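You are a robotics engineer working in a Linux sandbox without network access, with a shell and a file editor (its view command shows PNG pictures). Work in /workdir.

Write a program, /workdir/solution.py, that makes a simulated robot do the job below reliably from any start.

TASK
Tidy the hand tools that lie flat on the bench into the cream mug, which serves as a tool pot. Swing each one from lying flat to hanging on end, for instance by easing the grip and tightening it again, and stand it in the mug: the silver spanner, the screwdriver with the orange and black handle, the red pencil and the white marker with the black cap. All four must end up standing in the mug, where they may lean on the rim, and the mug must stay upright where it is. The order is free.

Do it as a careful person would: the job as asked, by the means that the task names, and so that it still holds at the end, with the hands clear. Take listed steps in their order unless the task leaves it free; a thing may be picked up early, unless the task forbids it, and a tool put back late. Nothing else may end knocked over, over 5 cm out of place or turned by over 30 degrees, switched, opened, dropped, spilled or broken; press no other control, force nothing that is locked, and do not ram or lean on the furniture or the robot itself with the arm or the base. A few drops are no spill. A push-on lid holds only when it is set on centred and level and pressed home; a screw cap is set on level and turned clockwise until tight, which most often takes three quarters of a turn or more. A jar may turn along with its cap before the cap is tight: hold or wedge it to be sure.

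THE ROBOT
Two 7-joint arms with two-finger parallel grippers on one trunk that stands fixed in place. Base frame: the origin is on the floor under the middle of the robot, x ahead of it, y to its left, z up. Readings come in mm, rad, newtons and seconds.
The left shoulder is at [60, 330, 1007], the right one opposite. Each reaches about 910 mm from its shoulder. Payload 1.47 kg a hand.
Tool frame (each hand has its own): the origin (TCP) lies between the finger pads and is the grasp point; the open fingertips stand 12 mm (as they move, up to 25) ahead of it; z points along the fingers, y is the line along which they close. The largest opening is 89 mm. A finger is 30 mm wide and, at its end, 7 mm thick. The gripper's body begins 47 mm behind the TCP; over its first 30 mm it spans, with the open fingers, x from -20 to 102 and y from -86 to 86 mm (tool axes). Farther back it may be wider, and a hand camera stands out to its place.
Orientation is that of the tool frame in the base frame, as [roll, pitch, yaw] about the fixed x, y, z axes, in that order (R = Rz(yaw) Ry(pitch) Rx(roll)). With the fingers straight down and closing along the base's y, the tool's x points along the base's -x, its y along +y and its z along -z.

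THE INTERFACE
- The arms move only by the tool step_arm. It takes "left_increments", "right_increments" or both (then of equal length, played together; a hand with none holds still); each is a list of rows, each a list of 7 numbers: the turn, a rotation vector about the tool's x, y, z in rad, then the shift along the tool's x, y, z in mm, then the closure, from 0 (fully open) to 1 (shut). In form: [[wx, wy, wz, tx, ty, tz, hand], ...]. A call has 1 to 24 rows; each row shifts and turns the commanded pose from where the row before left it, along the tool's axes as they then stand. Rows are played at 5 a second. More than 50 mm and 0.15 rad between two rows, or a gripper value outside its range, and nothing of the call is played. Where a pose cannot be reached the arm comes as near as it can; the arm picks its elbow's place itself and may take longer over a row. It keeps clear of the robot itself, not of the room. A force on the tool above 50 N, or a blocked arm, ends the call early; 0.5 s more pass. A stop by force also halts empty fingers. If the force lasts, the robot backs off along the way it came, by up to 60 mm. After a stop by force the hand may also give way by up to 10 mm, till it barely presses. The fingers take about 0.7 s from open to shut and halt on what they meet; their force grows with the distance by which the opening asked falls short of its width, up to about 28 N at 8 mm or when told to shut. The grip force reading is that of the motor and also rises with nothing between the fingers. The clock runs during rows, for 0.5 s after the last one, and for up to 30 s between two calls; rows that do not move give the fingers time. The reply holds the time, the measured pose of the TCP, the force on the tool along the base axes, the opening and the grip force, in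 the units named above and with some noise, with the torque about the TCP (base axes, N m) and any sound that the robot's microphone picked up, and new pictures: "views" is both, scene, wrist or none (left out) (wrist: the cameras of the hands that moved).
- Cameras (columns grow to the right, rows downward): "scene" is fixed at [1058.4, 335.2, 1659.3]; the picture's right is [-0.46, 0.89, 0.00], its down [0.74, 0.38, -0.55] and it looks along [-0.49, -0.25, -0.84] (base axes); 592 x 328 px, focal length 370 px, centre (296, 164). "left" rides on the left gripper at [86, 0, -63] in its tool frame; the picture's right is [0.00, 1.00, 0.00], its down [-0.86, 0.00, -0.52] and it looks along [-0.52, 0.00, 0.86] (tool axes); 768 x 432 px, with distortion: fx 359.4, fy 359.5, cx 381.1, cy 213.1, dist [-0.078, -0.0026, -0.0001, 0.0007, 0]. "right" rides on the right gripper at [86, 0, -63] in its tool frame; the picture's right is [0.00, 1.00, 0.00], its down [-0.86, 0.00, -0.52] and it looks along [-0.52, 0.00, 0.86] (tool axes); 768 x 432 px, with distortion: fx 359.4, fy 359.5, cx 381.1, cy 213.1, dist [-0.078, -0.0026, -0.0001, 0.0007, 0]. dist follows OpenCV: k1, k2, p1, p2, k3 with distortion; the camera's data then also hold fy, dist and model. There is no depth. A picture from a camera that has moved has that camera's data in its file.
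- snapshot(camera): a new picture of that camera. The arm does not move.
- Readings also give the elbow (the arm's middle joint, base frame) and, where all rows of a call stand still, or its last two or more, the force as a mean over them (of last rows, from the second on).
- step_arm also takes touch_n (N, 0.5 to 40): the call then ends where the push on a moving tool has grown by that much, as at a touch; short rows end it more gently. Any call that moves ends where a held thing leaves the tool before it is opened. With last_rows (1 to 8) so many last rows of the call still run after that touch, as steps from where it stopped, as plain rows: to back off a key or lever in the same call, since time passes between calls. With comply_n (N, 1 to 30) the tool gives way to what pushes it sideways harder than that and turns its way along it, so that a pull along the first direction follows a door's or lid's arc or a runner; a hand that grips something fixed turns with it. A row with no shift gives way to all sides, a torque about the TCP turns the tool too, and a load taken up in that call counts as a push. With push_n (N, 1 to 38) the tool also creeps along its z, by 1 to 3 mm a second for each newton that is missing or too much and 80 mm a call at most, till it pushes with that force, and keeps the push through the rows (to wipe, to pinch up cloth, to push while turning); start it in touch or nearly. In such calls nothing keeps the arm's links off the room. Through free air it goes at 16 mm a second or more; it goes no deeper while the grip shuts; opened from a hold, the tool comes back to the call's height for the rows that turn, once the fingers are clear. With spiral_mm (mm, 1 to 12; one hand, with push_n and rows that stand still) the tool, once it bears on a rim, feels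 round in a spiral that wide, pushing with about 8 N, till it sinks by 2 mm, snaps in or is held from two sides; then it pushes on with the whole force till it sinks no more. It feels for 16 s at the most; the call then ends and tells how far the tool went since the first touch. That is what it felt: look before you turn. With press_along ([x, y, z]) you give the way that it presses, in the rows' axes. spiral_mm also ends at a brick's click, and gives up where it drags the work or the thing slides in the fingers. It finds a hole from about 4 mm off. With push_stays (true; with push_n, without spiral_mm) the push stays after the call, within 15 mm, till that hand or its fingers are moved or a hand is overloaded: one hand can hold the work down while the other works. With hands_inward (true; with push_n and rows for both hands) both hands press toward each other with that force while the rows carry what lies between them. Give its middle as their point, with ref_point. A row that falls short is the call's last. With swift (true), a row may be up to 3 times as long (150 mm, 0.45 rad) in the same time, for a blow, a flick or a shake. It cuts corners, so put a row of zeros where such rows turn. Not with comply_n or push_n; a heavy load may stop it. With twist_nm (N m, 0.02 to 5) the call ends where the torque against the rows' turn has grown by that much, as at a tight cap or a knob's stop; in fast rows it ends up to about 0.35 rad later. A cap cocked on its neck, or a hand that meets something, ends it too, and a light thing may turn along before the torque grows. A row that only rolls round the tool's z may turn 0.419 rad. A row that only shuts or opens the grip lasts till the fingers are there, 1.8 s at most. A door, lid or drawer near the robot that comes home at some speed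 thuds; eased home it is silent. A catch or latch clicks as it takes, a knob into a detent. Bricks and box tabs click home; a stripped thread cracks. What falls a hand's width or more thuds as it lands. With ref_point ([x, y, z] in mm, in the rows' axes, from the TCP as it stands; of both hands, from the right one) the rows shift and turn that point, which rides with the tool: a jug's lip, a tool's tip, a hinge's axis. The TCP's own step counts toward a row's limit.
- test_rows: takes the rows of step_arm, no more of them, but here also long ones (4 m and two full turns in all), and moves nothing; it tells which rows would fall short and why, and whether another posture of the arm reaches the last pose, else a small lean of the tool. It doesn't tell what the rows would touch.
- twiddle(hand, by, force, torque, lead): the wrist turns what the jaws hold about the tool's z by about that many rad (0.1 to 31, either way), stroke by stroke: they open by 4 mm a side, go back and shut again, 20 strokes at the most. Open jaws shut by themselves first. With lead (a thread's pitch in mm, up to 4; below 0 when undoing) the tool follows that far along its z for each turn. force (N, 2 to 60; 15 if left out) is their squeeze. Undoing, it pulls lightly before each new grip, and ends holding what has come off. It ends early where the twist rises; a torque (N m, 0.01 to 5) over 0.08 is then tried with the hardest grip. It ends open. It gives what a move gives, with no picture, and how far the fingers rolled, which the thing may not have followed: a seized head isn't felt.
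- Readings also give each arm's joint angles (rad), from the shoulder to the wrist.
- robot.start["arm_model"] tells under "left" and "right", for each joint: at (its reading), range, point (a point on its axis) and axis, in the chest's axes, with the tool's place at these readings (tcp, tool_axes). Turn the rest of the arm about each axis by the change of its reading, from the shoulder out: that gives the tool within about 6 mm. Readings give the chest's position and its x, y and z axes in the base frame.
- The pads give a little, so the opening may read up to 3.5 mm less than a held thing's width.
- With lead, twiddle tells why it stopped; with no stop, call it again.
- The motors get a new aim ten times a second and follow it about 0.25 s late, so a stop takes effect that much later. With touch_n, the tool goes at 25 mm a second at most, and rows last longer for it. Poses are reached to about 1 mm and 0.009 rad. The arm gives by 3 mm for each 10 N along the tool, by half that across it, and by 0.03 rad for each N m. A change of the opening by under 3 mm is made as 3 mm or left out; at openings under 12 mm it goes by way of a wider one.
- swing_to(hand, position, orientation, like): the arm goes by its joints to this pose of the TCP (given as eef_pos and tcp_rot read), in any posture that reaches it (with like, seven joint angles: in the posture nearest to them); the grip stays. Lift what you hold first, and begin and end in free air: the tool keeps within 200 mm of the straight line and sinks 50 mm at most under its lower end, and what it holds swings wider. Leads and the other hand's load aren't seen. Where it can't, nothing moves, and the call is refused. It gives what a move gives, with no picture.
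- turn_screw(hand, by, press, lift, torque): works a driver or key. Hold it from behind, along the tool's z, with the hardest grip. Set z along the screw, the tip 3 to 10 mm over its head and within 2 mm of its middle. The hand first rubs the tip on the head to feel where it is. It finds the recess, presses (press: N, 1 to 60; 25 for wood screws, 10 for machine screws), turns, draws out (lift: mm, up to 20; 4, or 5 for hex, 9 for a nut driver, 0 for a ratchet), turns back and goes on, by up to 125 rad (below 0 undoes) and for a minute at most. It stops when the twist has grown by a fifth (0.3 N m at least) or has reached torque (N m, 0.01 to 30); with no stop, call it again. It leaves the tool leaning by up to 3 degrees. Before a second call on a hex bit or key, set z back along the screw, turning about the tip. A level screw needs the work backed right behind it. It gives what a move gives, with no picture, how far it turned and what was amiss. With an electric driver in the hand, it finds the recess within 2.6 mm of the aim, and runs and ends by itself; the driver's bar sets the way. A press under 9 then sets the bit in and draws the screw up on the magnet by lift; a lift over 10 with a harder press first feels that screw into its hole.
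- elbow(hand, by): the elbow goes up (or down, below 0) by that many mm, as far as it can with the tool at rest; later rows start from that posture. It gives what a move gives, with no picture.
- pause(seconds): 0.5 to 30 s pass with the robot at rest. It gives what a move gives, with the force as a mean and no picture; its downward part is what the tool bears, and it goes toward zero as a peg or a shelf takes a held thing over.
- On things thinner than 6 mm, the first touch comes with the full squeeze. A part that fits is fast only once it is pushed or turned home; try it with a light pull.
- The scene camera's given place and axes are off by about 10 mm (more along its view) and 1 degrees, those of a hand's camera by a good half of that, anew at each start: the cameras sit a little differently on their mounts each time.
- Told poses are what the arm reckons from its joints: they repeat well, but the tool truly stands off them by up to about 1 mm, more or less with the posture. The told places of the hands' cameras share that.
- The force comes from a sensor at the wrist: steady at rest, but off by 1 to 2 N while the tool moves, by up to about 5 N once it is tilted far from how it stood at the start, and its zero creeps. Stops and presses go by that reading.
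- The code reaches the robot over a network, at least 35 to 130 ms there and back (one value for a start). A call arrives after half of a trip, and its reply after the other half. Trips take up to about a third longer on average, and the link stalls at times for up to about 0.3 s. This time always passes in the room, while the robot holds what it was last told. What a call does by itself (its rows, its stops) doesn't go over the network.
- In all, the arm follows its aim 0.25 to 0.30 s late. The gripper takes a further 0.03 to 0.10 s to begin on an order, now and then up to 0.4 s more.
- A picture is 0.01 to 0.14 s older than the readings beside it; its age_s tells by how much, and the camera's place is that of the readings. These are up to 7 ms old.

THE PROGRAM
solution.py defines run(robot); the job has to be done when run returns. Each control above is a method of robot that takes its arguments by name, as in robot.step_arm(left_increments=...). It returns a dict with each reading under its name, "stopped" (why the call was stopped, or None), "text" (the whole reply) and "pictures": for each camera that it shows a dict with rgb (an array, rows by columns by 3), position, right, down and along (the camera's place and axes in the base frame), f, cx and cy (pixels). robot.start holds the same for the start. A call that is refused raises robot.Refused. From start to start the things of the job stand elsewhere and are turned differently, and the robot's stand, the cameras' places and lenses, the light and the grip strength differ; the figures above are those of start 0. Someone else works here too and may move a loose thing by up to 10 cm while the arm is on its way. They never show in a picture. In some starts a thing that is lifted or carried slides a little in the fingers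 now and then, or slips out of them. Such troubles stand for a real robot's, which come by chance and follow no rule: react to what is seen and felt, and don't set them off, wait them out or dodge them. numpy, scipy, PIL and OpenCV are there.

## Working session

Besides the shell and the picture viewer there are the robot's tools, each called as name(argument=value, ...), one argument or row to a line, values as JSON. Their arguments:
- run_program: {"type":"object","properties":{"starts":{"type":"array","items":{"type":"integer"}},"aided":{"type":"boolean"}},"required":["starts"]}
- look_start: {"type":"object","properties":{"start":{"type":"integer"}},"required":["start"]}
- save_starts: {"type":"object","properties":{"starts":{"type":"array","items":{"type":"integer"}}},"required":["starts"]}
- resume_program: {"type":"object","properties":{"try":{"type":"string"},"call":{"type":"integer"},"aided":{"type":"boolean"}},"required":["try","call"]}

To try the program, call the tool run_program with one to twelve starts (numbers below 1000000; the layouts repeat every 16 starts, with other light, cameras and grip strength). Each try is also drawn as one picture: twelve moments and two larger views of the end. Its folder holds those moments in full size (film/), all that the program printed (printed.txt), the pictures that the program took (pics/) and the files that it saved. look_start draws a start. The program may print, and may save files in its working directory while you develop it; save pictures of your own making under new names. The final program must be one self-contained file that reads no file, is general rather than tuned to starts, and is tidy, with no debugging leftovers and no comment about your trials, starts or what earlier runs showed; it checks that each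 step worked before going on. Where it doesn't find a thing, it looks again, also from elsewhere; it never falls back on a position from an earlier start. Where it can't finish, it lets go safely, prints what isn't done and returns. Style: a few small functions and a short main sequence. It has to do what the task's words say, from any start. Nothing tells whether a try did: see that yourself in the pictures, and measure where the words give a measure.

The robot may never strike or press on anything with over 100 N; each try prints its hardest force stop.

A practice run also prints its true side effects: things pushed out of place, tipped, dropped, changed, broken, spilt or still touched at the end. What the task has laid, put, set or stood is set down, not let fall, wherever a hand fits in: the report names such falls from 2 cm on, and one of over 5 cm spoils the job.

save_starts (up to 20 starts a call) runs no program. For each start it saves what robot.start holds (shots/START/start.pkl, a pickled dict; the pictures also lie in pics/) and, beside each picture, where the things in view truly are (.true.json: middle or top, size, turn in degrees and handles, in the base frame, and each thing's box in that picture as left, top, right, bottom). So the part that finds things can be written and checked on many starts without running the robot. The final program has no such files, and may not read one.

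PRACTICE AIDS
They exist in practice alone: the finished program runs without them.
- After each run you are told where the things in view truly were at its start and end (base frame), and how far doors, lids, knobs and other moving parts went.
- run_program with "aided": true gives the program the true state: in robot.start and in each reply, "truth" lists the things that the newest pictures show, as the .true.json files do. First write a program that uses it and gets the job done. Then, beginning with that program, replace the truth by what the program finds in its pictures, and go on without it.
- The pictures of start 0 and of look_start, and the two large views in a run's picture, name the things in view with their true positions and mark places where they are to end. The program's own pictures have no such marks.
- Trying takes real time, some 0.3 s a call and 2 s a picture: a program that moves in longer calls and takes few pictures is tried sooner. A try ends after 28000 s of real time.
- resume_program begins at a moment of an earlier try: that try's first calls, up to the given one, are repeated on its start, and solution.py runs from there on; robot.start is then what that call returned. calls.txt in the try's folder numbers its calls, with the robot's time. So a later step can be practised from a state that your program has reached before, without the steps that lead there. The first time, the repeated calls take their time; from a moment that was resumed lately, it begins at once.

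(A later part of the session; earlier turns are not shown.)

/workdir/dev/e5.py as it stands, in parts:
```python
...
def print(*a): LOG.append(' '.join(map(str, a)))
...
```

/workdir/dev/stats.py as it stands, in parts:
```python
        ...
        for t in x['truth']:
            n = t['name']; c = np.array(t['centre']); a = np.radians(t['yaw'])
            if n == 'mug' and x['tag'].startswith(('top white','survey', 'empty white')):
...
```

```bash
cd /workdir; sed -i "s/np.radians(t\['yaw'\])/np.radians(t.get('yaw',0))/" dev/stats.py; python3 dev/stats.py
```

```text
steel         1236 [-0.56 -0.47 -0.32  0.15  0.47] [-0.24 -0.22 -0.2  -0.17  0.02] [-0.55 -0.42 -0.29 -0.22 -0.02]
flank steel   420 [-0.69 -0.27 -0.18 -0.07 -0.03] [-0.02 -0.01  0.01  0.03  0.05] [-0.06 -0.03 -0.    0.02  0.1 ]
rim           1385 [-0.39 -0.13  0.11  0.25  0.31] [-0.2  -0.19 -0.18 -0.16 -0.12] [-0.3  -0.28 -0.24 -0.16 -0.11]
grip          1337 [-1.21 -0.91 -0.8  -0.71 -0.2 ] [-0.2  -0.19 -0.18 -0.13  0.17] [-0.31 -0.3  -0.28 -0.2  -0.  ]
flank grip    504 [-0.87 -0.69 -0.37 -0.25 -0.07] [-0.19 -0.    0.02  0.04  0.05] [-0.29 -0.04 -0.01  0.04  0.09]
orange        1526 [-0.67 -0.36 -0.18 -0.11 -0.05] [0.13 0.18 0.22 0.26 0.33] [-0.08 -0.03  0.04  0.12  0.25]
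shaft         1290 [-0.52 -0.42 -0.16  0.1   0.22] [-0.21 -0.2  -0.16 -0.09 -0.  ] [-0.49 -0.44 -0.28 -0.13 -0.04]
red           1500 [-1.04 -0.88 -0.65 -0.05  0.43] [-0.13  0.03  0.63  0.72  0.79] [-0.45 -0.3  -0.14  0.01  0.1 ]
flank red     506 [-0.39 -0.27 -0.15 -0.05  0.  ] [-0.03 -0.01  0.01  0.03  0.11] [-0.12 -0.09 -0.04  0.    0.03]
ferrule       1260 [-0.51 -0.3   0.1   0.34  0.43] [-0.23 -0.22 -0.18  0.01  0.39] [-0.49 -0.46 -0.36 -0.07  0.01]
eraser        1131 [-0.43 -0.3  -0.08  0.    0.04] [-0.17  0.01  0.16  0.19  0.23] [-0.34 -0.32 -0.29 -0.09  0.  ]
cap           1270 [-1.46 -1.17 -0.9  -0.72 -0.62] [-0.22 -0.21 -0.19 -0.13 -0.02] [-0.37 -0.35 -0.31 -0.21  0.01]
white         1241 [0.02 0.28 0.37 0.41 0.43] [-0.26 -0.23 -0.23 -0.21 -0.16] [-0.41 -0.4  -0.38 -0.36 -0.29]
flank white   426 [-0.97 -0.77 -0.44 -0.29 -0.21] [-0.02  0.    0.02  0.03  0.05] [-0.06 -0.02  0.01  0.05  0.13]
hang cap      216 [-1.74 -1.7  -1.6  -1.52 -0.37] [-0.17 -0.07 -0.02  0.01  0.03] [-0.28 -0.01  0.06  0.11  0.18]
hang white    216 [-0.76 -0.44 -0.16 -0.08 -0.05] [-0.19 -0.18 -0.17 -0.16 -0.14] [-0.31 -0.29 -0.27 -0.21 -0.14]
hang grip     180 [-1.47 -1.42 -1.34 -1.21 -0.73] [-0.14 -0.13 -0.1   0.17  0.33] [-0.17 -0.14 -0.1   0.11  0.34]
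hang orange   180 [-0.85 -0.73 -0.62 -0.44 -0.4 ] [0.24 0.26 0.3  0.34 0.36] [0.03 0.08 0.18 0.31 0.41]
hang shaft    168 [-1.93 -1.68 -1.25 -0.14  0.03] [-0.21 -0.2  -0.14 -0.04  0.02] [-0.29 -0.2  -0.15  0.01  0.06]
hang red      144 [-1.73 -1.53 -1.25 -1.03 -0.88] [-0.11  0.08  0.73  0.91  1.06] [-0.14  0.02  0.19  0.29  0.4 ]
hang ferrule  144 [-0.81 -0.71 -0.38 -0.35 -0.33] [-0.04 -0.02  0.    0.33  0.41] [-0.15 -0.07 -0.01  0.19  0.24]
hang eraser   144 [-0.54 -0.53 -0.46 -0.35 -0.24] [0.02 0.06 0.25 0.29 0.3 ] [-0.21 -0.2  -0.17 -0.    0.09]
```

```bash
cd /workdir; ls; ls dev runs; cat dev/base.py; echo ------; cat dev/calib.py; nproc; free -g
```

```text
dev
pics
runs
shots
solution.py
start0
tmp
dev:
base.py
calib.py
cam.py
e1.py
e2.py
e3.py
e4.py
e5.py
outl.py
pr.sh
sheet.py
stats.py

runs:
002_start0
003_start0
004_start0
005_start1
005_start12
005_start2
005_start3
005_start5
005_start7
006_start12
006_start14
006_start3
006_start8
import pickle
import numpy as np
import cv2
from scipy.spatial.transform import Rotation as Rot

REC = []; ARMS = {}; T = {}
UP = np.array([0., 0., 1.])

def unit(v):
    v = np.asarray(v, float); return v / np.linalg.norm(v)

def heading(a):
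    return np.array([np.cos(a), np.sin(a), 0.])

def frame(x, z):
    z = unit(z); x = unit(np.asarray(x, float) - z * np.dot(x, z))
    return np.column_stack([x, np.cross(z, x), z])

def turn(axis, a):
    return Rot.from_rotvec(unit(axis) * a).as_matrix()

class Arm:
    def __init__(s, robot, name):
        s.robot, s.name = robot, name
        s.closure = 0.
        m = robot.start['arm_model'][name] if 'arm_model' in robot.start else None
        s.m = m
        s.take(robot.start)
    def take(s, r):
        n = s.name
        s.r = r
        s.p = np.array(r[n + '_eef_pos']); s.R = Rot.from_euler('xyz', r[n + '_tcp_rot']).as_matrix()
        s.q = np.array(r[n + '_joint angles']); s.width = r[n + '_width']; s.force = np.array(r[n + '_wrist_force'])
        return r
    def rows(s, p, R, step=30., ang=0.12):
        w = Rot.from_matrix(s.R.T @ R).as_rotvec()
        n = int(max(1, np.ceil(np.linalg.norm(p - s.p) / step), np.ceil(np.linalg.norm(w) / ang)))
        out = []
        for i in range(n):
            Ri = s.R @ Rot.from_rotvec(w * i / n).as_matrix()
            out.append([*(w / n), *(Ri.T @ (p - s.p) / n), s.closure])
        return [[float(v) for v in r] for r in out]
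    def play(s, rows, **kw):
        for i in range(0, len(rows), 24):
            r = s.take(s.robot.step_arm(**{s.name + '_increments': rows[i:i + 24]}, **kw))
            if r['stopped']: break
        return r
    def move(s, p, R=None, step=30., ang=0.12, **kw):
        return s.play(s.rows(np.array(p, float), s.R if R is None else R, step, ang), **kw)
    def grip(s, width, n=1):
        s.closure = float(np.clip(1 - width / 89., 0, 1))
        return s.play([[0.] * 6 + [s.closure]] * n)
    def snap(s, tag=''):
        r = s.robot.snapshot(camera=s.name)
        REC.append(dict(tag=tag, hand=s.name, pic=r['pictures'][s.name], p=s.p, R=s.R, width=s.width, truth=r.get('truth'), other={n: (a.p, a.R, a.width) for n, a in ARMS.items()}))
        for t in r.get('truth', []): T[t['name']] = t
        return r['pictures'][s.name]
    def log(s, t=''):
        print(t, s.name[0], s.r['clock'], s.p.round().astype(int), 'w', s.width, 'F', s.force, 'q', np.round(s.q, 1), 'elb', int(s.r[s.name + '_elbow'][2]), 'STOP' if s.r['stopped'] else '')

def wrap(a):
    return (a + np.pi) % (2 * np.pi) - np.pi

def attitude(a, tilt):
    h = heading(a)
    return frame(h * np.cos(tilt) + UP * np.sin(tilt), h * np.sin(tilt) - UP * np.cos(tilt))

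SH = {'left': np.array([60, 330, 1007.]), 'right': np.array([60, -330, 1007.])}
def bearing(v): return np.arctan2(v[1], v[0])

def rows_through(p0, R0, poses, closure, step=35., ang=0.13):
    out = []
    for p, R in poses:
        w = Rot.from_matrix(R0.T @ R).as_rotvec()
        n = int(max(1, np.ceil(np.linalg.norm(p - p0) / step), np.ceil(np.linalg.norm(w) / ang)))
        for i in range(n):
            Ri = R0 @ Rot.from_rotvec(w * i / n).as_matrix()
            out.append([float(v) for v in (*(w / n), *(Ri.T @ (p - p0) / n), closure)])
        p0, R0 = p, R
    return out

def sweep(arm, p, a, tilt):
    """poses to (p, a, tilt), turning the way that the wrist allows"""
    p = np.array(p, float)
    a0 = bearing(np.cross(UP, arm.R[:, 1]))
    t0 = np.arctan2(arm.R[:, 2] @ heading(a0), -arm.R[2, 2])
    b0, b1 = bearing(arm.p - SH[arm.name]), bearing(p - SH[arm.name])
    j = arm.q[6] * (1 if arm.name == 'left' else -1)
    psi0 = j + wrap(a0 - b0 - j)
    psi1 = wrap(a - b1)
    da = (psi1 + b1) - (psi0 + b0)
    n = int(max(1, np.ceil(np.hypot(da, tilt - t0) / 0.125), np.ceil(np.linalg.norm(p - arm.p) / 34)))
    return [(arm.p + (p - arm.p) * s, attitude(a0 + da * s, t0 + (tilt - t0) * s)) for s in np.arange(1, n + 1) / n]

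def go(arm, p, a, tilt):
    r = arm.play(rows_through(arm.p, arm.R, sweep(arm, p, a, tilt), arm.closure))
    e = np.linalg.norm(arm.p - p); ea = Rot.from_matrix(arm.R.T @ attitude(a, tilt)).magnitude()
    if e > 3 or ea > .03: print('SHORT', e, ea, r['stopped'])
    return r
------
import sys; sys.path.insert(0,'dev')
import pickle, time, numpy as np, cv2, glob
from scipy.spatial.transform import Rotation as Rot
from scipy.optimize import least_squares

class View:
    def __init__(s, pic, fix=np.zeros(7)):
        s.pic = pic
        axes = np.column_stack([pic['right'], pic['down'], pic['along']])
        s.eye = pic['position'] + axes @ fix[:3]
        s.axes = axes @ Rot.from_rotvec(fix[3:6]).as_matrix()
        s.K = np.array([[pic['f'] * (1 + fix[6]), 0, pic['cx']], [0, pic.get('fy', pic['f']) * (1 + fix[6]), pic['cy']], [0, 0, 1]])
        s.dist = np.array(pic.get('dist', np.zeros(5)), float)
    def project(s, P):
        d = (P - s.eye) @ s.axes
        x, y = d[..., 0] / d[..., 2], d[..., 1] / d[..., 2]
        k = s.dist; r2 = x * x + y * y
        g = 1 + r2 * (k[0] + r2 * (k[1] + r2 * k[4]))
        return np.stack([s.K[0, 2] + s.K[0, 0] * (x * g + 2 * k[2] * x * y + k[3] * (r2 + 2 * x * x)), s.K[1, 2] + s.K[1, 1] * (y * g + k[2] * (r2 + 2 * y * y) + 2 * k[3] * x * y)], -1)
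    def rays(s, px):
        n = cv2.undistortPoints(np.asarray(px, float).reshape(-1, 1, 2), s.K, s.dist).reshape(-1, 2)
        d = np.column_stack([n, np.ones(len(n))]) @ s.axes.T
        return d / np.linalg.norm(d, axis=1, keepdims=True)

def tracks(pics, z0):
    xs, ys = np.arange(250, 1100, 1.), np.arange(-600, 700, 1.)
    G = np.stack([*np.meshgrid(xs, ys), np.full((len(ys), len(xs)), z0)], -1)
    tops, oks, maps = [], [], []
    for p in pics:
        v = View(p); m = v.project(G).astype('float32')
        d = (G - v.eye); c = d @ v.axes[:, 2] / np.linalg.norm(d, axis=-1)
        g = np.log(p['rgb'].astype('float32').mean(2) + 20)
        valid = np.ones(g.shape, 'uint8'); valid[285:, :262] = 0; valid[285:, 500:] = 0
        tops.append(cv2.GaussianBlur(cv2.remap(g, m[..., 0], m[..., 1], cv2.INTER_LINEAR), (0, 0), 1.0)); maps.append(m)
        oks.append(cv2.erode(cv2.remap(valid, m[..., 0], m[..., 1], cv2.INTER_NEAREST) * (c > .6), np.ones((27, 27), 'uint8')))
    out = []; H, S = 12, 36
    for i in range(len(pics)):
        for j in range(i + 1, len(pics)):
            mask = oks[i] * oks[j]; mask[:H + S] = mask[-H - S - 1:] = 0; mask[:, :H + S] = mask[:, -H - S - 1:] = 0
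            pts = cv2.goodFeaturesToTrack(tops[i], 120, 0.01, 10, mask=mask, blockSize=9)
            for u, v in ([] if pts is None else pts.reshape(-1, 2).astype(int)):
                sc = cv2.matchTemplate(tops[j][v - H - S:v + H + S + 1, u - H - S:u + H + S + 1], tops[i][v - H:v + H + 1, u - H:u + H + 1], cv2.TM_CCOEFF_NORMED)
                _, best, _, (a, b) = cv2.minMaxLoc(sc)
                if best < 0.85 or not (0 < a < 2 * S and 0 < b < 2 * S): continue
                da = (sc[b, a - 1] - sc[b, a + 1]) / (2 * (sc[b, a - 1] - 2 * best + sc[b, a + 1])); db = (sc[b - 1, a] - sc[b + 1, a]) / (2 * (sc[b - 1, a] - 2 * best + sc[b + 1, a]))
                P = G[v, u] + [a - S + da, b - S + db, 0]
                out.append((i, j, *maps[i][v, u], *View(pics[j]).project(P)))
    return np.array(out)

def calibrate(pics, z0=750., fsig=1e-5):
    M = tracks(pics, z0); I, J = M[:, 0].astype(int), M[:, 1].astype(int)
    sig = np.array([6, 6, 15, .012, .012, .012, fsig])
    def meet(fix):
        V = [View(p, fix) for p in pics]
        a, b = np.zeros((2, len(M), 3))
        for k, v in enumerate(V):
            if (I == k).any(): a[I == k] = v.rays(M[I == k, 2:4])
            if (J == k).any(): b[J == k] = v.rays(M[J == k, 4:6])
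        E = np.array([v.eye for v in V]); base = E[J] - E[I]
        n = np.cross(a, b); nn = np.linalg.norm(n, axis=1)
        gap = (base * n).sum(1) / nn
        t = (np.cross(base, b) * n).sum(1) / nn ** 2
        return gap, E[I] + a * t[:, None], nn
    def res(x):
        gap, P, nn = meet(x[:7] * sig)
        return np.concatenate([gap / .5, (P[:, 2] - 757 - x[7]) * nn / 12, x[:7] * .7, [x[7] / 20]])
    x = np.zeros(8)
    for fs in (6, 1):
        x = least_squares(res, x, loss='cauchy', f_scale=fs).x
    gap, P, nn = meet(x[:7] * sig); ok = np.abs(gap) < 1
    return x[:7] * sig, len(M), ok.sum(), np.median(np.abs(gap)), np.percentile(P[ok & (nn > .2), 2], [10, 25, 50, 75])
if __name__ == '__main__':
  for run in sorted(glob.glob('runs/00[45]*')):
    R = pickle.load(open(run + '/rec.pkl', 'rb'))
    for h in ['left', 'right']:
        pics = [x['pic'] for x in R if x['tag'] == 'survey' and x['hand'] == h]
        for fs in (1e-5, .02):
            t = time.time(); fix, n, k, g, z = calibrate(pics, fsig=fs)
            print(run[5:], h[0], fix[:3].round(1), np.degrees(fix[3:6]).round(2), round(fix[6], 3), n, k, round(g, 2), z.round(1), round(time.time() - t, 1))
2
               total        used        free      shared  buff/cache   available
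Mem:               3           0           3           0           0           3
Swap:              0           0           0
```

```bash
cd /workdir; cat dev/e4.py; echo -----; cat dev/stats.py; echo ----; cat dev/cam.py; echo ---; cat dev/sheet.py
```

```text
LOG = []
def print(*a): LOG.append(' '.join(map(str, a)))
def show(names, mug):
    for n in names:
        t = T[n]; print('     ', n[:8], (np.array(t['centre']) - mug).round(), 'yaw', t['yaw'], 'tilt', t['tilt'], t['foot_top_z'])
def aim(arm, target, a, tilt, dist):
    R = attitude(a, tilt); v = R @ np.array([-0.517, 0, 0.856])
    go(arm, np.array(target) - v * dist - R @ np.array([86, 0, -63.]), a, tilt)
def run(robot):
    try: job(robot)
    finally:
        pickle.dump(REC, open('rec.pkl', 'wb')); open('log.txt', 'w').write('\n'.join(LOG))
def job(robot):
    A = {n: Arm(robot, n) for n in ['left', 'right']}; ARMS.update(A)
    T.update({t['name']: t for t in robot.start['truth']})
    rad = np.radians
    park = lambda a, s: go(a, [400, 330 * s, 1100], -0.3 * s, 0.5)
    for n, a in A.items():
        s = 1 if n == 'left' else -1
        go(a, [380, 330 * s, 1120], bearing(-a.R[:, 0]) + np.pi + s * 1.2, 0); a.log('out')
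    for n, a in A.items():
        s = 1 if n == 'left' else -1; y = 50 + 210 * s
        for tgt, h, tl, d in [([620, y, 750], 80 * s, 15, 370), ([640, y, 750], 0, 40, 420), ([560, y, 750], -80 * s, 31, 330), ([580, y - 80 * s, 750], -20 * s, 20, 330)]:
            aim(a, tgt, rad(h), rad(tl), d); a.log('survey'); a.snap('survey')
        park(a, s)
    jobs = [('whiteboard marker', 'right', (22, 4), (22, 4)), ('cross screwdriver', 'right', (-2, -13), (-3, -18)), ('spanner', 'left', (-12, 13), (-24, 6)), ('pencil', 'left', (3, 18), (7, 27))]
    done = []
    for name, hand, ft, rim in jobs:
        arm = A[hand]; other = A['left' if hand == 'right' else 'right']; s = 1 if hand == 'left' else -1
        for k in range(2):
            t = T[name]; c = np.array(t['centre']); u = heading(rad(t['yaw'])); al = 0
            if name == 'whiteboard marker':
                u = unit((c - T['black marker cap']['centre']) * [1, 1, 0]); top = c + 56 * u; length, back, w, zc, r = 133, 11, 17, 9, 9.5
                if top[0] > 760: top = top - 133 * u; u = -u
            elif name == 'pencil':
                if u[0] > 0: u = -u
                top = c + 86 * u; length, back, w, zc, r = 172, 22, 8, 4, 4
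            elif name == 'spanner':
                top = c + 87 * u; length, back, w, zc, r = 174, 45, 14, 4, 6
            else:
                top = c + 102 * u; length, back, w, zc, r = 204, 78, 7, 15.5, 15; al = rad(12)
            g = top - back * u; g[2] = 750
            arm.grip(w + 16 if k else 89)
            if k == 0: aim(arm, top - length / 2 * u - u * 20, bearing(u), rad(15), 260)
            else: go(arm, g + UP * 75, bearing(u), -al)
            arm.log('above ' + name); arm.snap('above%d ' % k + name)
        Rg = attitude(bearing(u), -al); g = g - Rg[:, 2] * [1, 1, 0] * (25 - zc)
        arm.move(g + UP * 35, Rg)
        arm.move(g + UP * 20, Rg, step=2, touch_n=3); arm.log('touch')
        arm.move(arm.p + UP * 1.0)
        arm.grip(0); arm.log('shut')
        def inhand(tag):
            tt = {t['name']: t for t in arm.r.get('truth', [])}.get(name)
            if tt: print('   inhand', tag, name[:8], (arm.R.T @ (np.array(tt['centre']) - arm.p)).round(), 'tilt', tt['tilt'], 'w', arm.width)
        inhand('shut')
        f = top - length * u; f[2] = 750 + zc
        foot = arm.R.T @ (f - arm.p); ax = arm.R.T @ u
        arm.move(arm.p + UP * 115); arm.log('lift')
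        mug = np.array(T['mug']['centre']) - 17.5 * heading(rad(T['mug']['yaw'])); mug[2] = 750
        b = bearing(mug - SH[hand]) - s * 0.8
        inhand('lift')
        go(arm, mug - heading(b) * 200 + UP * 150, b - s * 0.4, 0); arm.log('turned'); inhand('turned')
        arm.take(robot.elbow(hand=hand, by=200)); arm.log('elbow')
        bo = bearing(mug - SH[other.name]) - s * 0.25
        aim(other, mug + UP * 140 - heading(b) * 55, bo, rad(80), 300); other.log('watch'); other.snap('empty ' + name)
        go(arm, mug - heading(b) * 110 + UP * (120 - foot[0]), b, np.pi / 2 - al); arm.log('swung'); inhand('swung'); other.snap('swung ' + name)
        mug = np.array(T['mug']['centre']) - 17.5 * heading(rad(T['mug']['yaw'])); mug[2] = 750
        dl = np.array([rim[0] - ft[0] + 1e-6, rim[1] - ft[1], 0]); lean = unit(dl); F = mug + [*ft, 7]
        def pose(beta, h):
            x = UP * np.cos(beta) + lean * np.sin(beta)
            R = frame(heading(b), x) @ frame([0, 0, 1], ax).T
            return F + UP * h - R @ foot, R
        beta = np.arctan2(np.linalg.norm(dl), 88)
        arm.move(*pose(beta / 2, 112)); arm.log('over'); inhand('over')
        arm.move(*pose(beta / 2, 60), step=10, touch_n=3); arm.log('in')
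        arm.move(*pose(beta, 12), step=10, touch_n=3); arm.log('in')
        arm.move(*pose(beta, -10), step=2, touch_n=2); arm.log('floor'); print('foot at', (arm.p + arm.R @ foot - mug).round(1))
        inhand('floor')
        arm.grip(w + 12, 3)
        arm.move(arm.p - arm.R[:, 2] * 40 + UP * 5, step=10)
        arm.move(arm.p - heading(b) * 90 + UP * 130)
        done.append(name)
        other.snap('left ' + name)
        arm.grip(89)
        aim(arm, mug + UP * 120, b, rad(70), 280); arm.snap('side ' + name)
        park(other, -s)
        aim(arm, mug + UP * 120, b, rad(35), 260); arm.snap('top ' + name); arm.log('top')
        show(done + ['mug'], mug)
        park(arm, s); arm.take(robot.elbow(hand=hand, by=200)); arm.log('parked')
-----
import sys; sys.path.insert(0,'dev')
from calib import *
import collections
def feats(rgb):
    im = cv2.GaussianBlur(rgb.astype('float32'), (0, 0), 0.6)
    warm = im[..., 0] - im[..., 2]
    wood = np.median(im[warm > np.percentile(warm, 75)], 0)
    g = np.log((im / wood + 0.06) / 1.06)
    return np.dstack([g.mean(2), g[..., 0] - g[..., 1], g[..., 1] - g[..., 2]]).astype('float32'), wood
S = collections.defaultdict(list)
parts = {'spanner': [('steel', -55, 50, 3)], 'pencil': [('red', -58, 66, 0), ('ferrule', -74, -66, 0), ('eraser', -83, -80, 0)], 'cross screwdriver': [('grip', -80, -28, 6), ('orange', -17, -3, 5), ('shaft', 10, 80, 0)], 'whiteboard marker': [('cap', -70, -42, 3), ('white', -12, 50, 3)]}
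FIX = {}
for run in sorted(glob.glob('runs/00[45]*')):
    R = pickle.load(open(run + '/rec.pkl', 'rb'))
    fix = {h: calibrate([x['pic'] for x in R if x['tag'] == 'survey' and x['hand'] == h])[0] for h in ['left', 'right']}; FIX[run] = fix
    for x in R:
        v = View(x['pic'], fix[x['hand']]); F, wood = feats(x['pic']['rgb'])
        def samp(P):
            m = v.project(P); m = m[(m[:, 0] > 5) & (m[:, 0] < 762) & (m[:, 1] > 5) & (m[:, 1] < 280)]
            return F[np.round(m[:, 1]).astype(int), np.round(m[:, 0]).astype(int)]
        for t in x['truth']:
            n = t['name']; c = np.array(t['centre']); a = np.radians(t.get('yaw',0))
            if n == 'mug' and x['tag'].startswith(('top white','survey', 'empty white')):
                c = c - 17.5 * np.array([np.cos(a), np.sin(a), 0]); k = np.arange(40) * .157
                S['rim'] += list(samp(np.column_stack([c[0] + 37 * np.cos(k), c[1] + 37 * np.sin(k), 845 + 0 * k])))
            if n not in parts: continue
            if x['tag'].startswith(('survey', 'above0')) and c[2] < 770:
                if 'marker' in n: a = 0
                u = np.array([np.cos(a), np.sin(a), 0]); w = np.array([-u[1], u[0], 0]); pre = ''
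            elif x['tag'] == 'swung ' + n and c[2] > 900 and n != 'spanner' and not (run.endswith('7') and 'marker' in n):
                u = np.array([0, 0, 1.]) * (1 if n != 'pencil' else 1); w = u * 0; pre = 'hang '
            else: continue
            for cl, s0, s1, vv in parts[n]:
                s = np.linspace(s0, s1 if not (pre and cl == 'white') else 15, 12)[:, None]
                for q in (-vv, 0, vv): S[pre + cl] += list(samp(c + s * u + q * w))
                if not pre and cl in ('steel', 'red', 'grip', 'white'): S['flank ' + cl] += list(samp(c + s * u + {'steel': 11, 'red': 8, 'grip': 21, 'white': 13}[cl] * w))
pickle.dump(FIX, open('tmp/fix.pkl', 'wb'))
np.set_printoptions(suppress=True, linewidth=200)
for k, v in S.items():
    v = np.array(v); print(k.ljust(13), len(v), *[np.percentile(v[:, i], [3, 15, 50, 85, 97]).round(2) for i in range(3)])
----
import numpy as np, cv2
def project(pic, P):
    d = np.asarray(P, float) - pic['position']
    z = d @ pic['along']; x = d @ pic['right'] / z; y = d @ pic['down'] / z
    k = pic.get('dist', np.zeros(5)); r2 = x * x + y * y
    g = 1 + r2 * (k[0] + r2 * (k[1] + r2 * k[4]))
    xd = x * g + 2 * k[2] * x * y + k[3] * (r2 + 2 * x * x); yd = y * g + k[2] * (r2 + 2 * y * y) + 2 * k[3] * x * y
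    return np.stack([pic['cx'] + pic['f'] * xd, pic['cy'] + pic.get('fy', pic['f']) * yd], -1)
---
import sys,pickle,glob,cv2,numpy as np
run=glob.glob(f'runs/{sys.argv[1]}*')[0]; tags=sys.argv[2].split(','); cols=int(sys.argv[3]); x0,x1=(map(int,sys.argv[4].split(':')) if len(sys.argv)>4 else (0,768))
R=pickle.load(open(run+'/rec.pkl','rb'))
ims=[]
for t in tags:
    for r in R:
        if r['tag'].startswith(t):
            im=r['pic']['rgb'][:,x0:x1,::-1].copy(); cv2.putText(im,r['tag'][:24],(3,14),0,.5,(255,255,255),1); ims.append(im)
while len(ims)%cols: ims.append(np.zeros_like(ims[0]))
cv2.imwrite('tmp/a.png',np.vstack([np.hstack(ims[i:i+cols]) for i in range(0,len(ims),cols)]))
```

```bash
cd /workdir; python3 dev/sheet.py 005_start5 survey 2; python3 -c "
import pickle
R=pickle.load(open('runs/005_start5/rec.pkl','rb'))
for r in R: print(r['tag'], r['hand'], r['p'].round())
print(R[0]['truth'])
s=pickle.load(open('shots/5/start.pkl','rb')); print(s.keys()); print(s['arm_model']['left'])
"
```

```text
survey left [ 626.  297. 1021.]
survey left [ 549.  260. 1062.]
survey left [554. 300. 983.]
survey left [584. 180. 984.]
survey right [ 627. -195. 1022.]
survey right [ 549. -160. 1062.]
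survey right [ 553. -199.  982.]
survey right [586. -79. 985.]
above0 whiteboard marker right [ 653. -275.  926.]
above1 whiteboard marker right [ 722. -276.  825.]
empty whiteboard marker left [511.   6. 994.]
swung whiteboard marker left [511.   6. 994.]
left whiteboard marker left [511.   6. 994.]
side whiteboard marker right [ 663. -116.  985.]
top whiteboard marker right [ 688.  -24. 1028.]
above0 cross screwdriver right [ 654. -201.  931.]
above1 cross screwdriver right [ 618. -189.  825.]
empty cross screwdriver left [511.   7. 990.]
swung cross screwdriver left [511.   7. 990.]
left cross screwdriver left [511.   7. 990.]
side cross screwdriver right [ 662. -115.  986.]
top cross screwdriver right [ 688.  -26. 1028.]
above0 spanner left [533. 215. 920.]
above1 spanner left [523. 159. 825.]
empty spanner right [509.  33. 992.]
swung spanner right [509.  33. 992.]
left spanner right [509.  33. 992.]
side spanner left [654. 164. 987.]
top spanner left [ 685.   77. 1027.]
above0 pencil left [682. 243. 921.]
above1 pencil left [640. 174. 826.]
empty pencil right [510.  32. 991.]
swung pencil right [510.  32. 991.]
left pencil right [510.  32. 991.]
side pencil left [654. 164. 986.]
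top pencil left [ 684.   75. 1028.]
[{'name': 'spanner', 'centre': [531.0, 200.0, 754.0], 'size': [174.0, 30.0, 9.0], 'yaw': -100.0, 'tilt': 1, 'foot_top_z': [748.0, 759.0], 'handles': [[530.0, 199.0, 754.0]]}, {'name': 'mug', 'centre': [699.0, 43.0, 797.0], 'size': [116.0, 78.0, 95.0], 'yaw': 96.0, 'tilt': 0, 'foot_top_z': [750.0, 845.0], 'handles': [[694.0, 96.0, 805.0]]}, {'name': 'cross screwdriver', 'centre': [641.0, -196.0, 765.0], 'size': [204.0, 34.0, 31.0], 'yaw': 163.0, 'tilt': 0, 'foot_top_z': [750.0, 781.0], 'handles': [[695.0, -212.0, 765.0]]}, {'name': 'pencil', 'centre': [674.0, 230.0, 754.0], 'size': [172.0, 8.0, 8.0], 'yaw': 59.0, 'tilt': 0, 'foot_top_z': [750.0, 758.0]}, {'name': 'whiteboard marker', 'centre': [677.0, -276.0, 759.0], 'size': [17.0, 17.0, 112.0], 'yaw': -90.0, 'tilt': 89, 'foot_top_z': [747.0, 771.0]}, {'name': 'home key', 'centre': [797.0, 454.0, 778.0], 'handles': [[797.0, 454.0, 781.0]], 'moves': 'slides', 'axis': [0.0, 0.0, -1.0], 'now': -0.0, 'shut_open': [0.0, 2.0]}, {'name': 'short printed finger link', 'centre': [825.0, 205.0, 754.0], 'size': [45.0, 14.0, 9.0], 'yaw': -114.0, 'tilt': 0, 'foot_top_z': [750.0, 759.0]}, {'name': 'tilt down key', 'centre': [797.0, 482.0, 778.0], 'handles': [[797.0, 482.0, 781.0]], 'moves': 'slides', 'axis': [0.0, 0.0, -1.0], 'now': -0.0, 'shut_open': [0.0, 2.0]}, {'name': 'shutter key', 'centre': [831.0, 454.0, 778.0], 'handles': [[831.0, 454.0, 781.0]], 'moves': 'slides', 'axis': [0.0, 0.0, -1.0], 'now': -0.0, 'shut_open': [0.0, 2.0]}, {'name': 'long printed finger link', 'centre': [865.0, 235.0, 754.0], 'size': [60.0, 14.0, 9.0], 'yaw': -38.0, 'tilt': 0, 'foot_top_z': [750.0, 759.0]}, {'name': 'elbow down key', 'centre': [797.0, 510.0, 778.0], 'handles': [[797.0, 510.0, 781.0]], 'moves': 'slides',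 'axis': [0.0, 0.0, -1.0], 'now': -0.0, 'shut_open': [0.0, 2.0]}, {'name': 'tilt up key', 'centre': [831.0, 482.0, 778.0], 'handles': [[831.0, 482.0, 781.0]], 'moves': 'slides', 'axis': [0.0, 0.0, -1.0], 'now': -0.0, 'shut_open': [0.0, 2.0]}, {'name': 'lift down key', 'centre': [797.0, 538.0, 778.0], 'handles': [[797.0, 538.0, 781.0]], 'moves': 'slides', 'axis': [0.0, 0.0, -1.0], 'now': -0.0, 'shut_open': [0.0, 2.0]}, {'name': 'elbow up key', 'centre': [831.0, 510.0, 778.0], 'handles': [[831.0, 510.0, 781.0]], 'moves': 'slides', 'axis': [0.0, 0.0, -1.0], 'now': -0.0, 'shut_open': [0.0, 2.0]}, {'name': 'thumb nut', 'centre': [800.0, 60.0, 764.0], 'size': [24.0, 23.0, 11.0], 'yaw': -63.0, 'tilt': 0, 'foot_top_z': [758.0, 769.0]}, {'name': 'jog pendant', 'centre': [835.0, 510.0, 763.0], 'size': [150.0, 125.0, 26.0], 'yaw': -90.0, 'tilt': 0, 'foot_top_z': [750.0, 776.0]}]
dict_keys(['stopped', 'text', 'clock', 'left_eef_pos', 'left_tcp_rot', 'left_wrist_force', 'left_torque', 'left_width', 'left_finger_force', 'left_joint angles', 'left_elbow', 'right_eef_pos', 'right_tcp_rot', 'right_wrist_force', 'right_torque', 'right_width', 'right_finger_force', 'right_joint angles', 'right_elbow', 'chest position', 'chest axes', 'pictures', 'arm_model'])
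{'at': [1.11038, -0.41626, -0.42446, 2.07939, -0.16912, 1.44618, -2.40314], 'range': [[-3.05433, 3.05433], [-2.02458, 2.05949], [-3.05433, 3.05433], [-0.05236, 3.15905], [-3.05433, 3.05433], [-1.65806, 3.10669], [-3.05433, 3.05433]], 'point': [[60.0, 330.0, 0.0], [60.0, 330.0, 0.0], [7.4, 436.2, 268.0], [46.2, 406.6, 287.3], [313.0, 180.8, 320.9], [313.0, 180.8, 320.9], [369.3, 129.6, 223.9]], 'axis': [[0.0, 0.0, -1.0], [0.8959, 0.4443, 0.0], [0.1797, -0.3623, -0.9146], [0.649, 0.7424, -0.1666], [-0.7332, 0.6687, 0.1234], [0.6739, 0.7388, 0.0005], [-0.0009, 0.0002, 1.0]], 'slides': [False, False, False, False, False, False, False], 'tcp': [369.4, 129.5, 74.1], 'tool_axes': [[-1.0, 0.0011, -0.0009], [0.0011, 1.0, -0.0002], [0.0009, -0.0002, -1.0]]}
```

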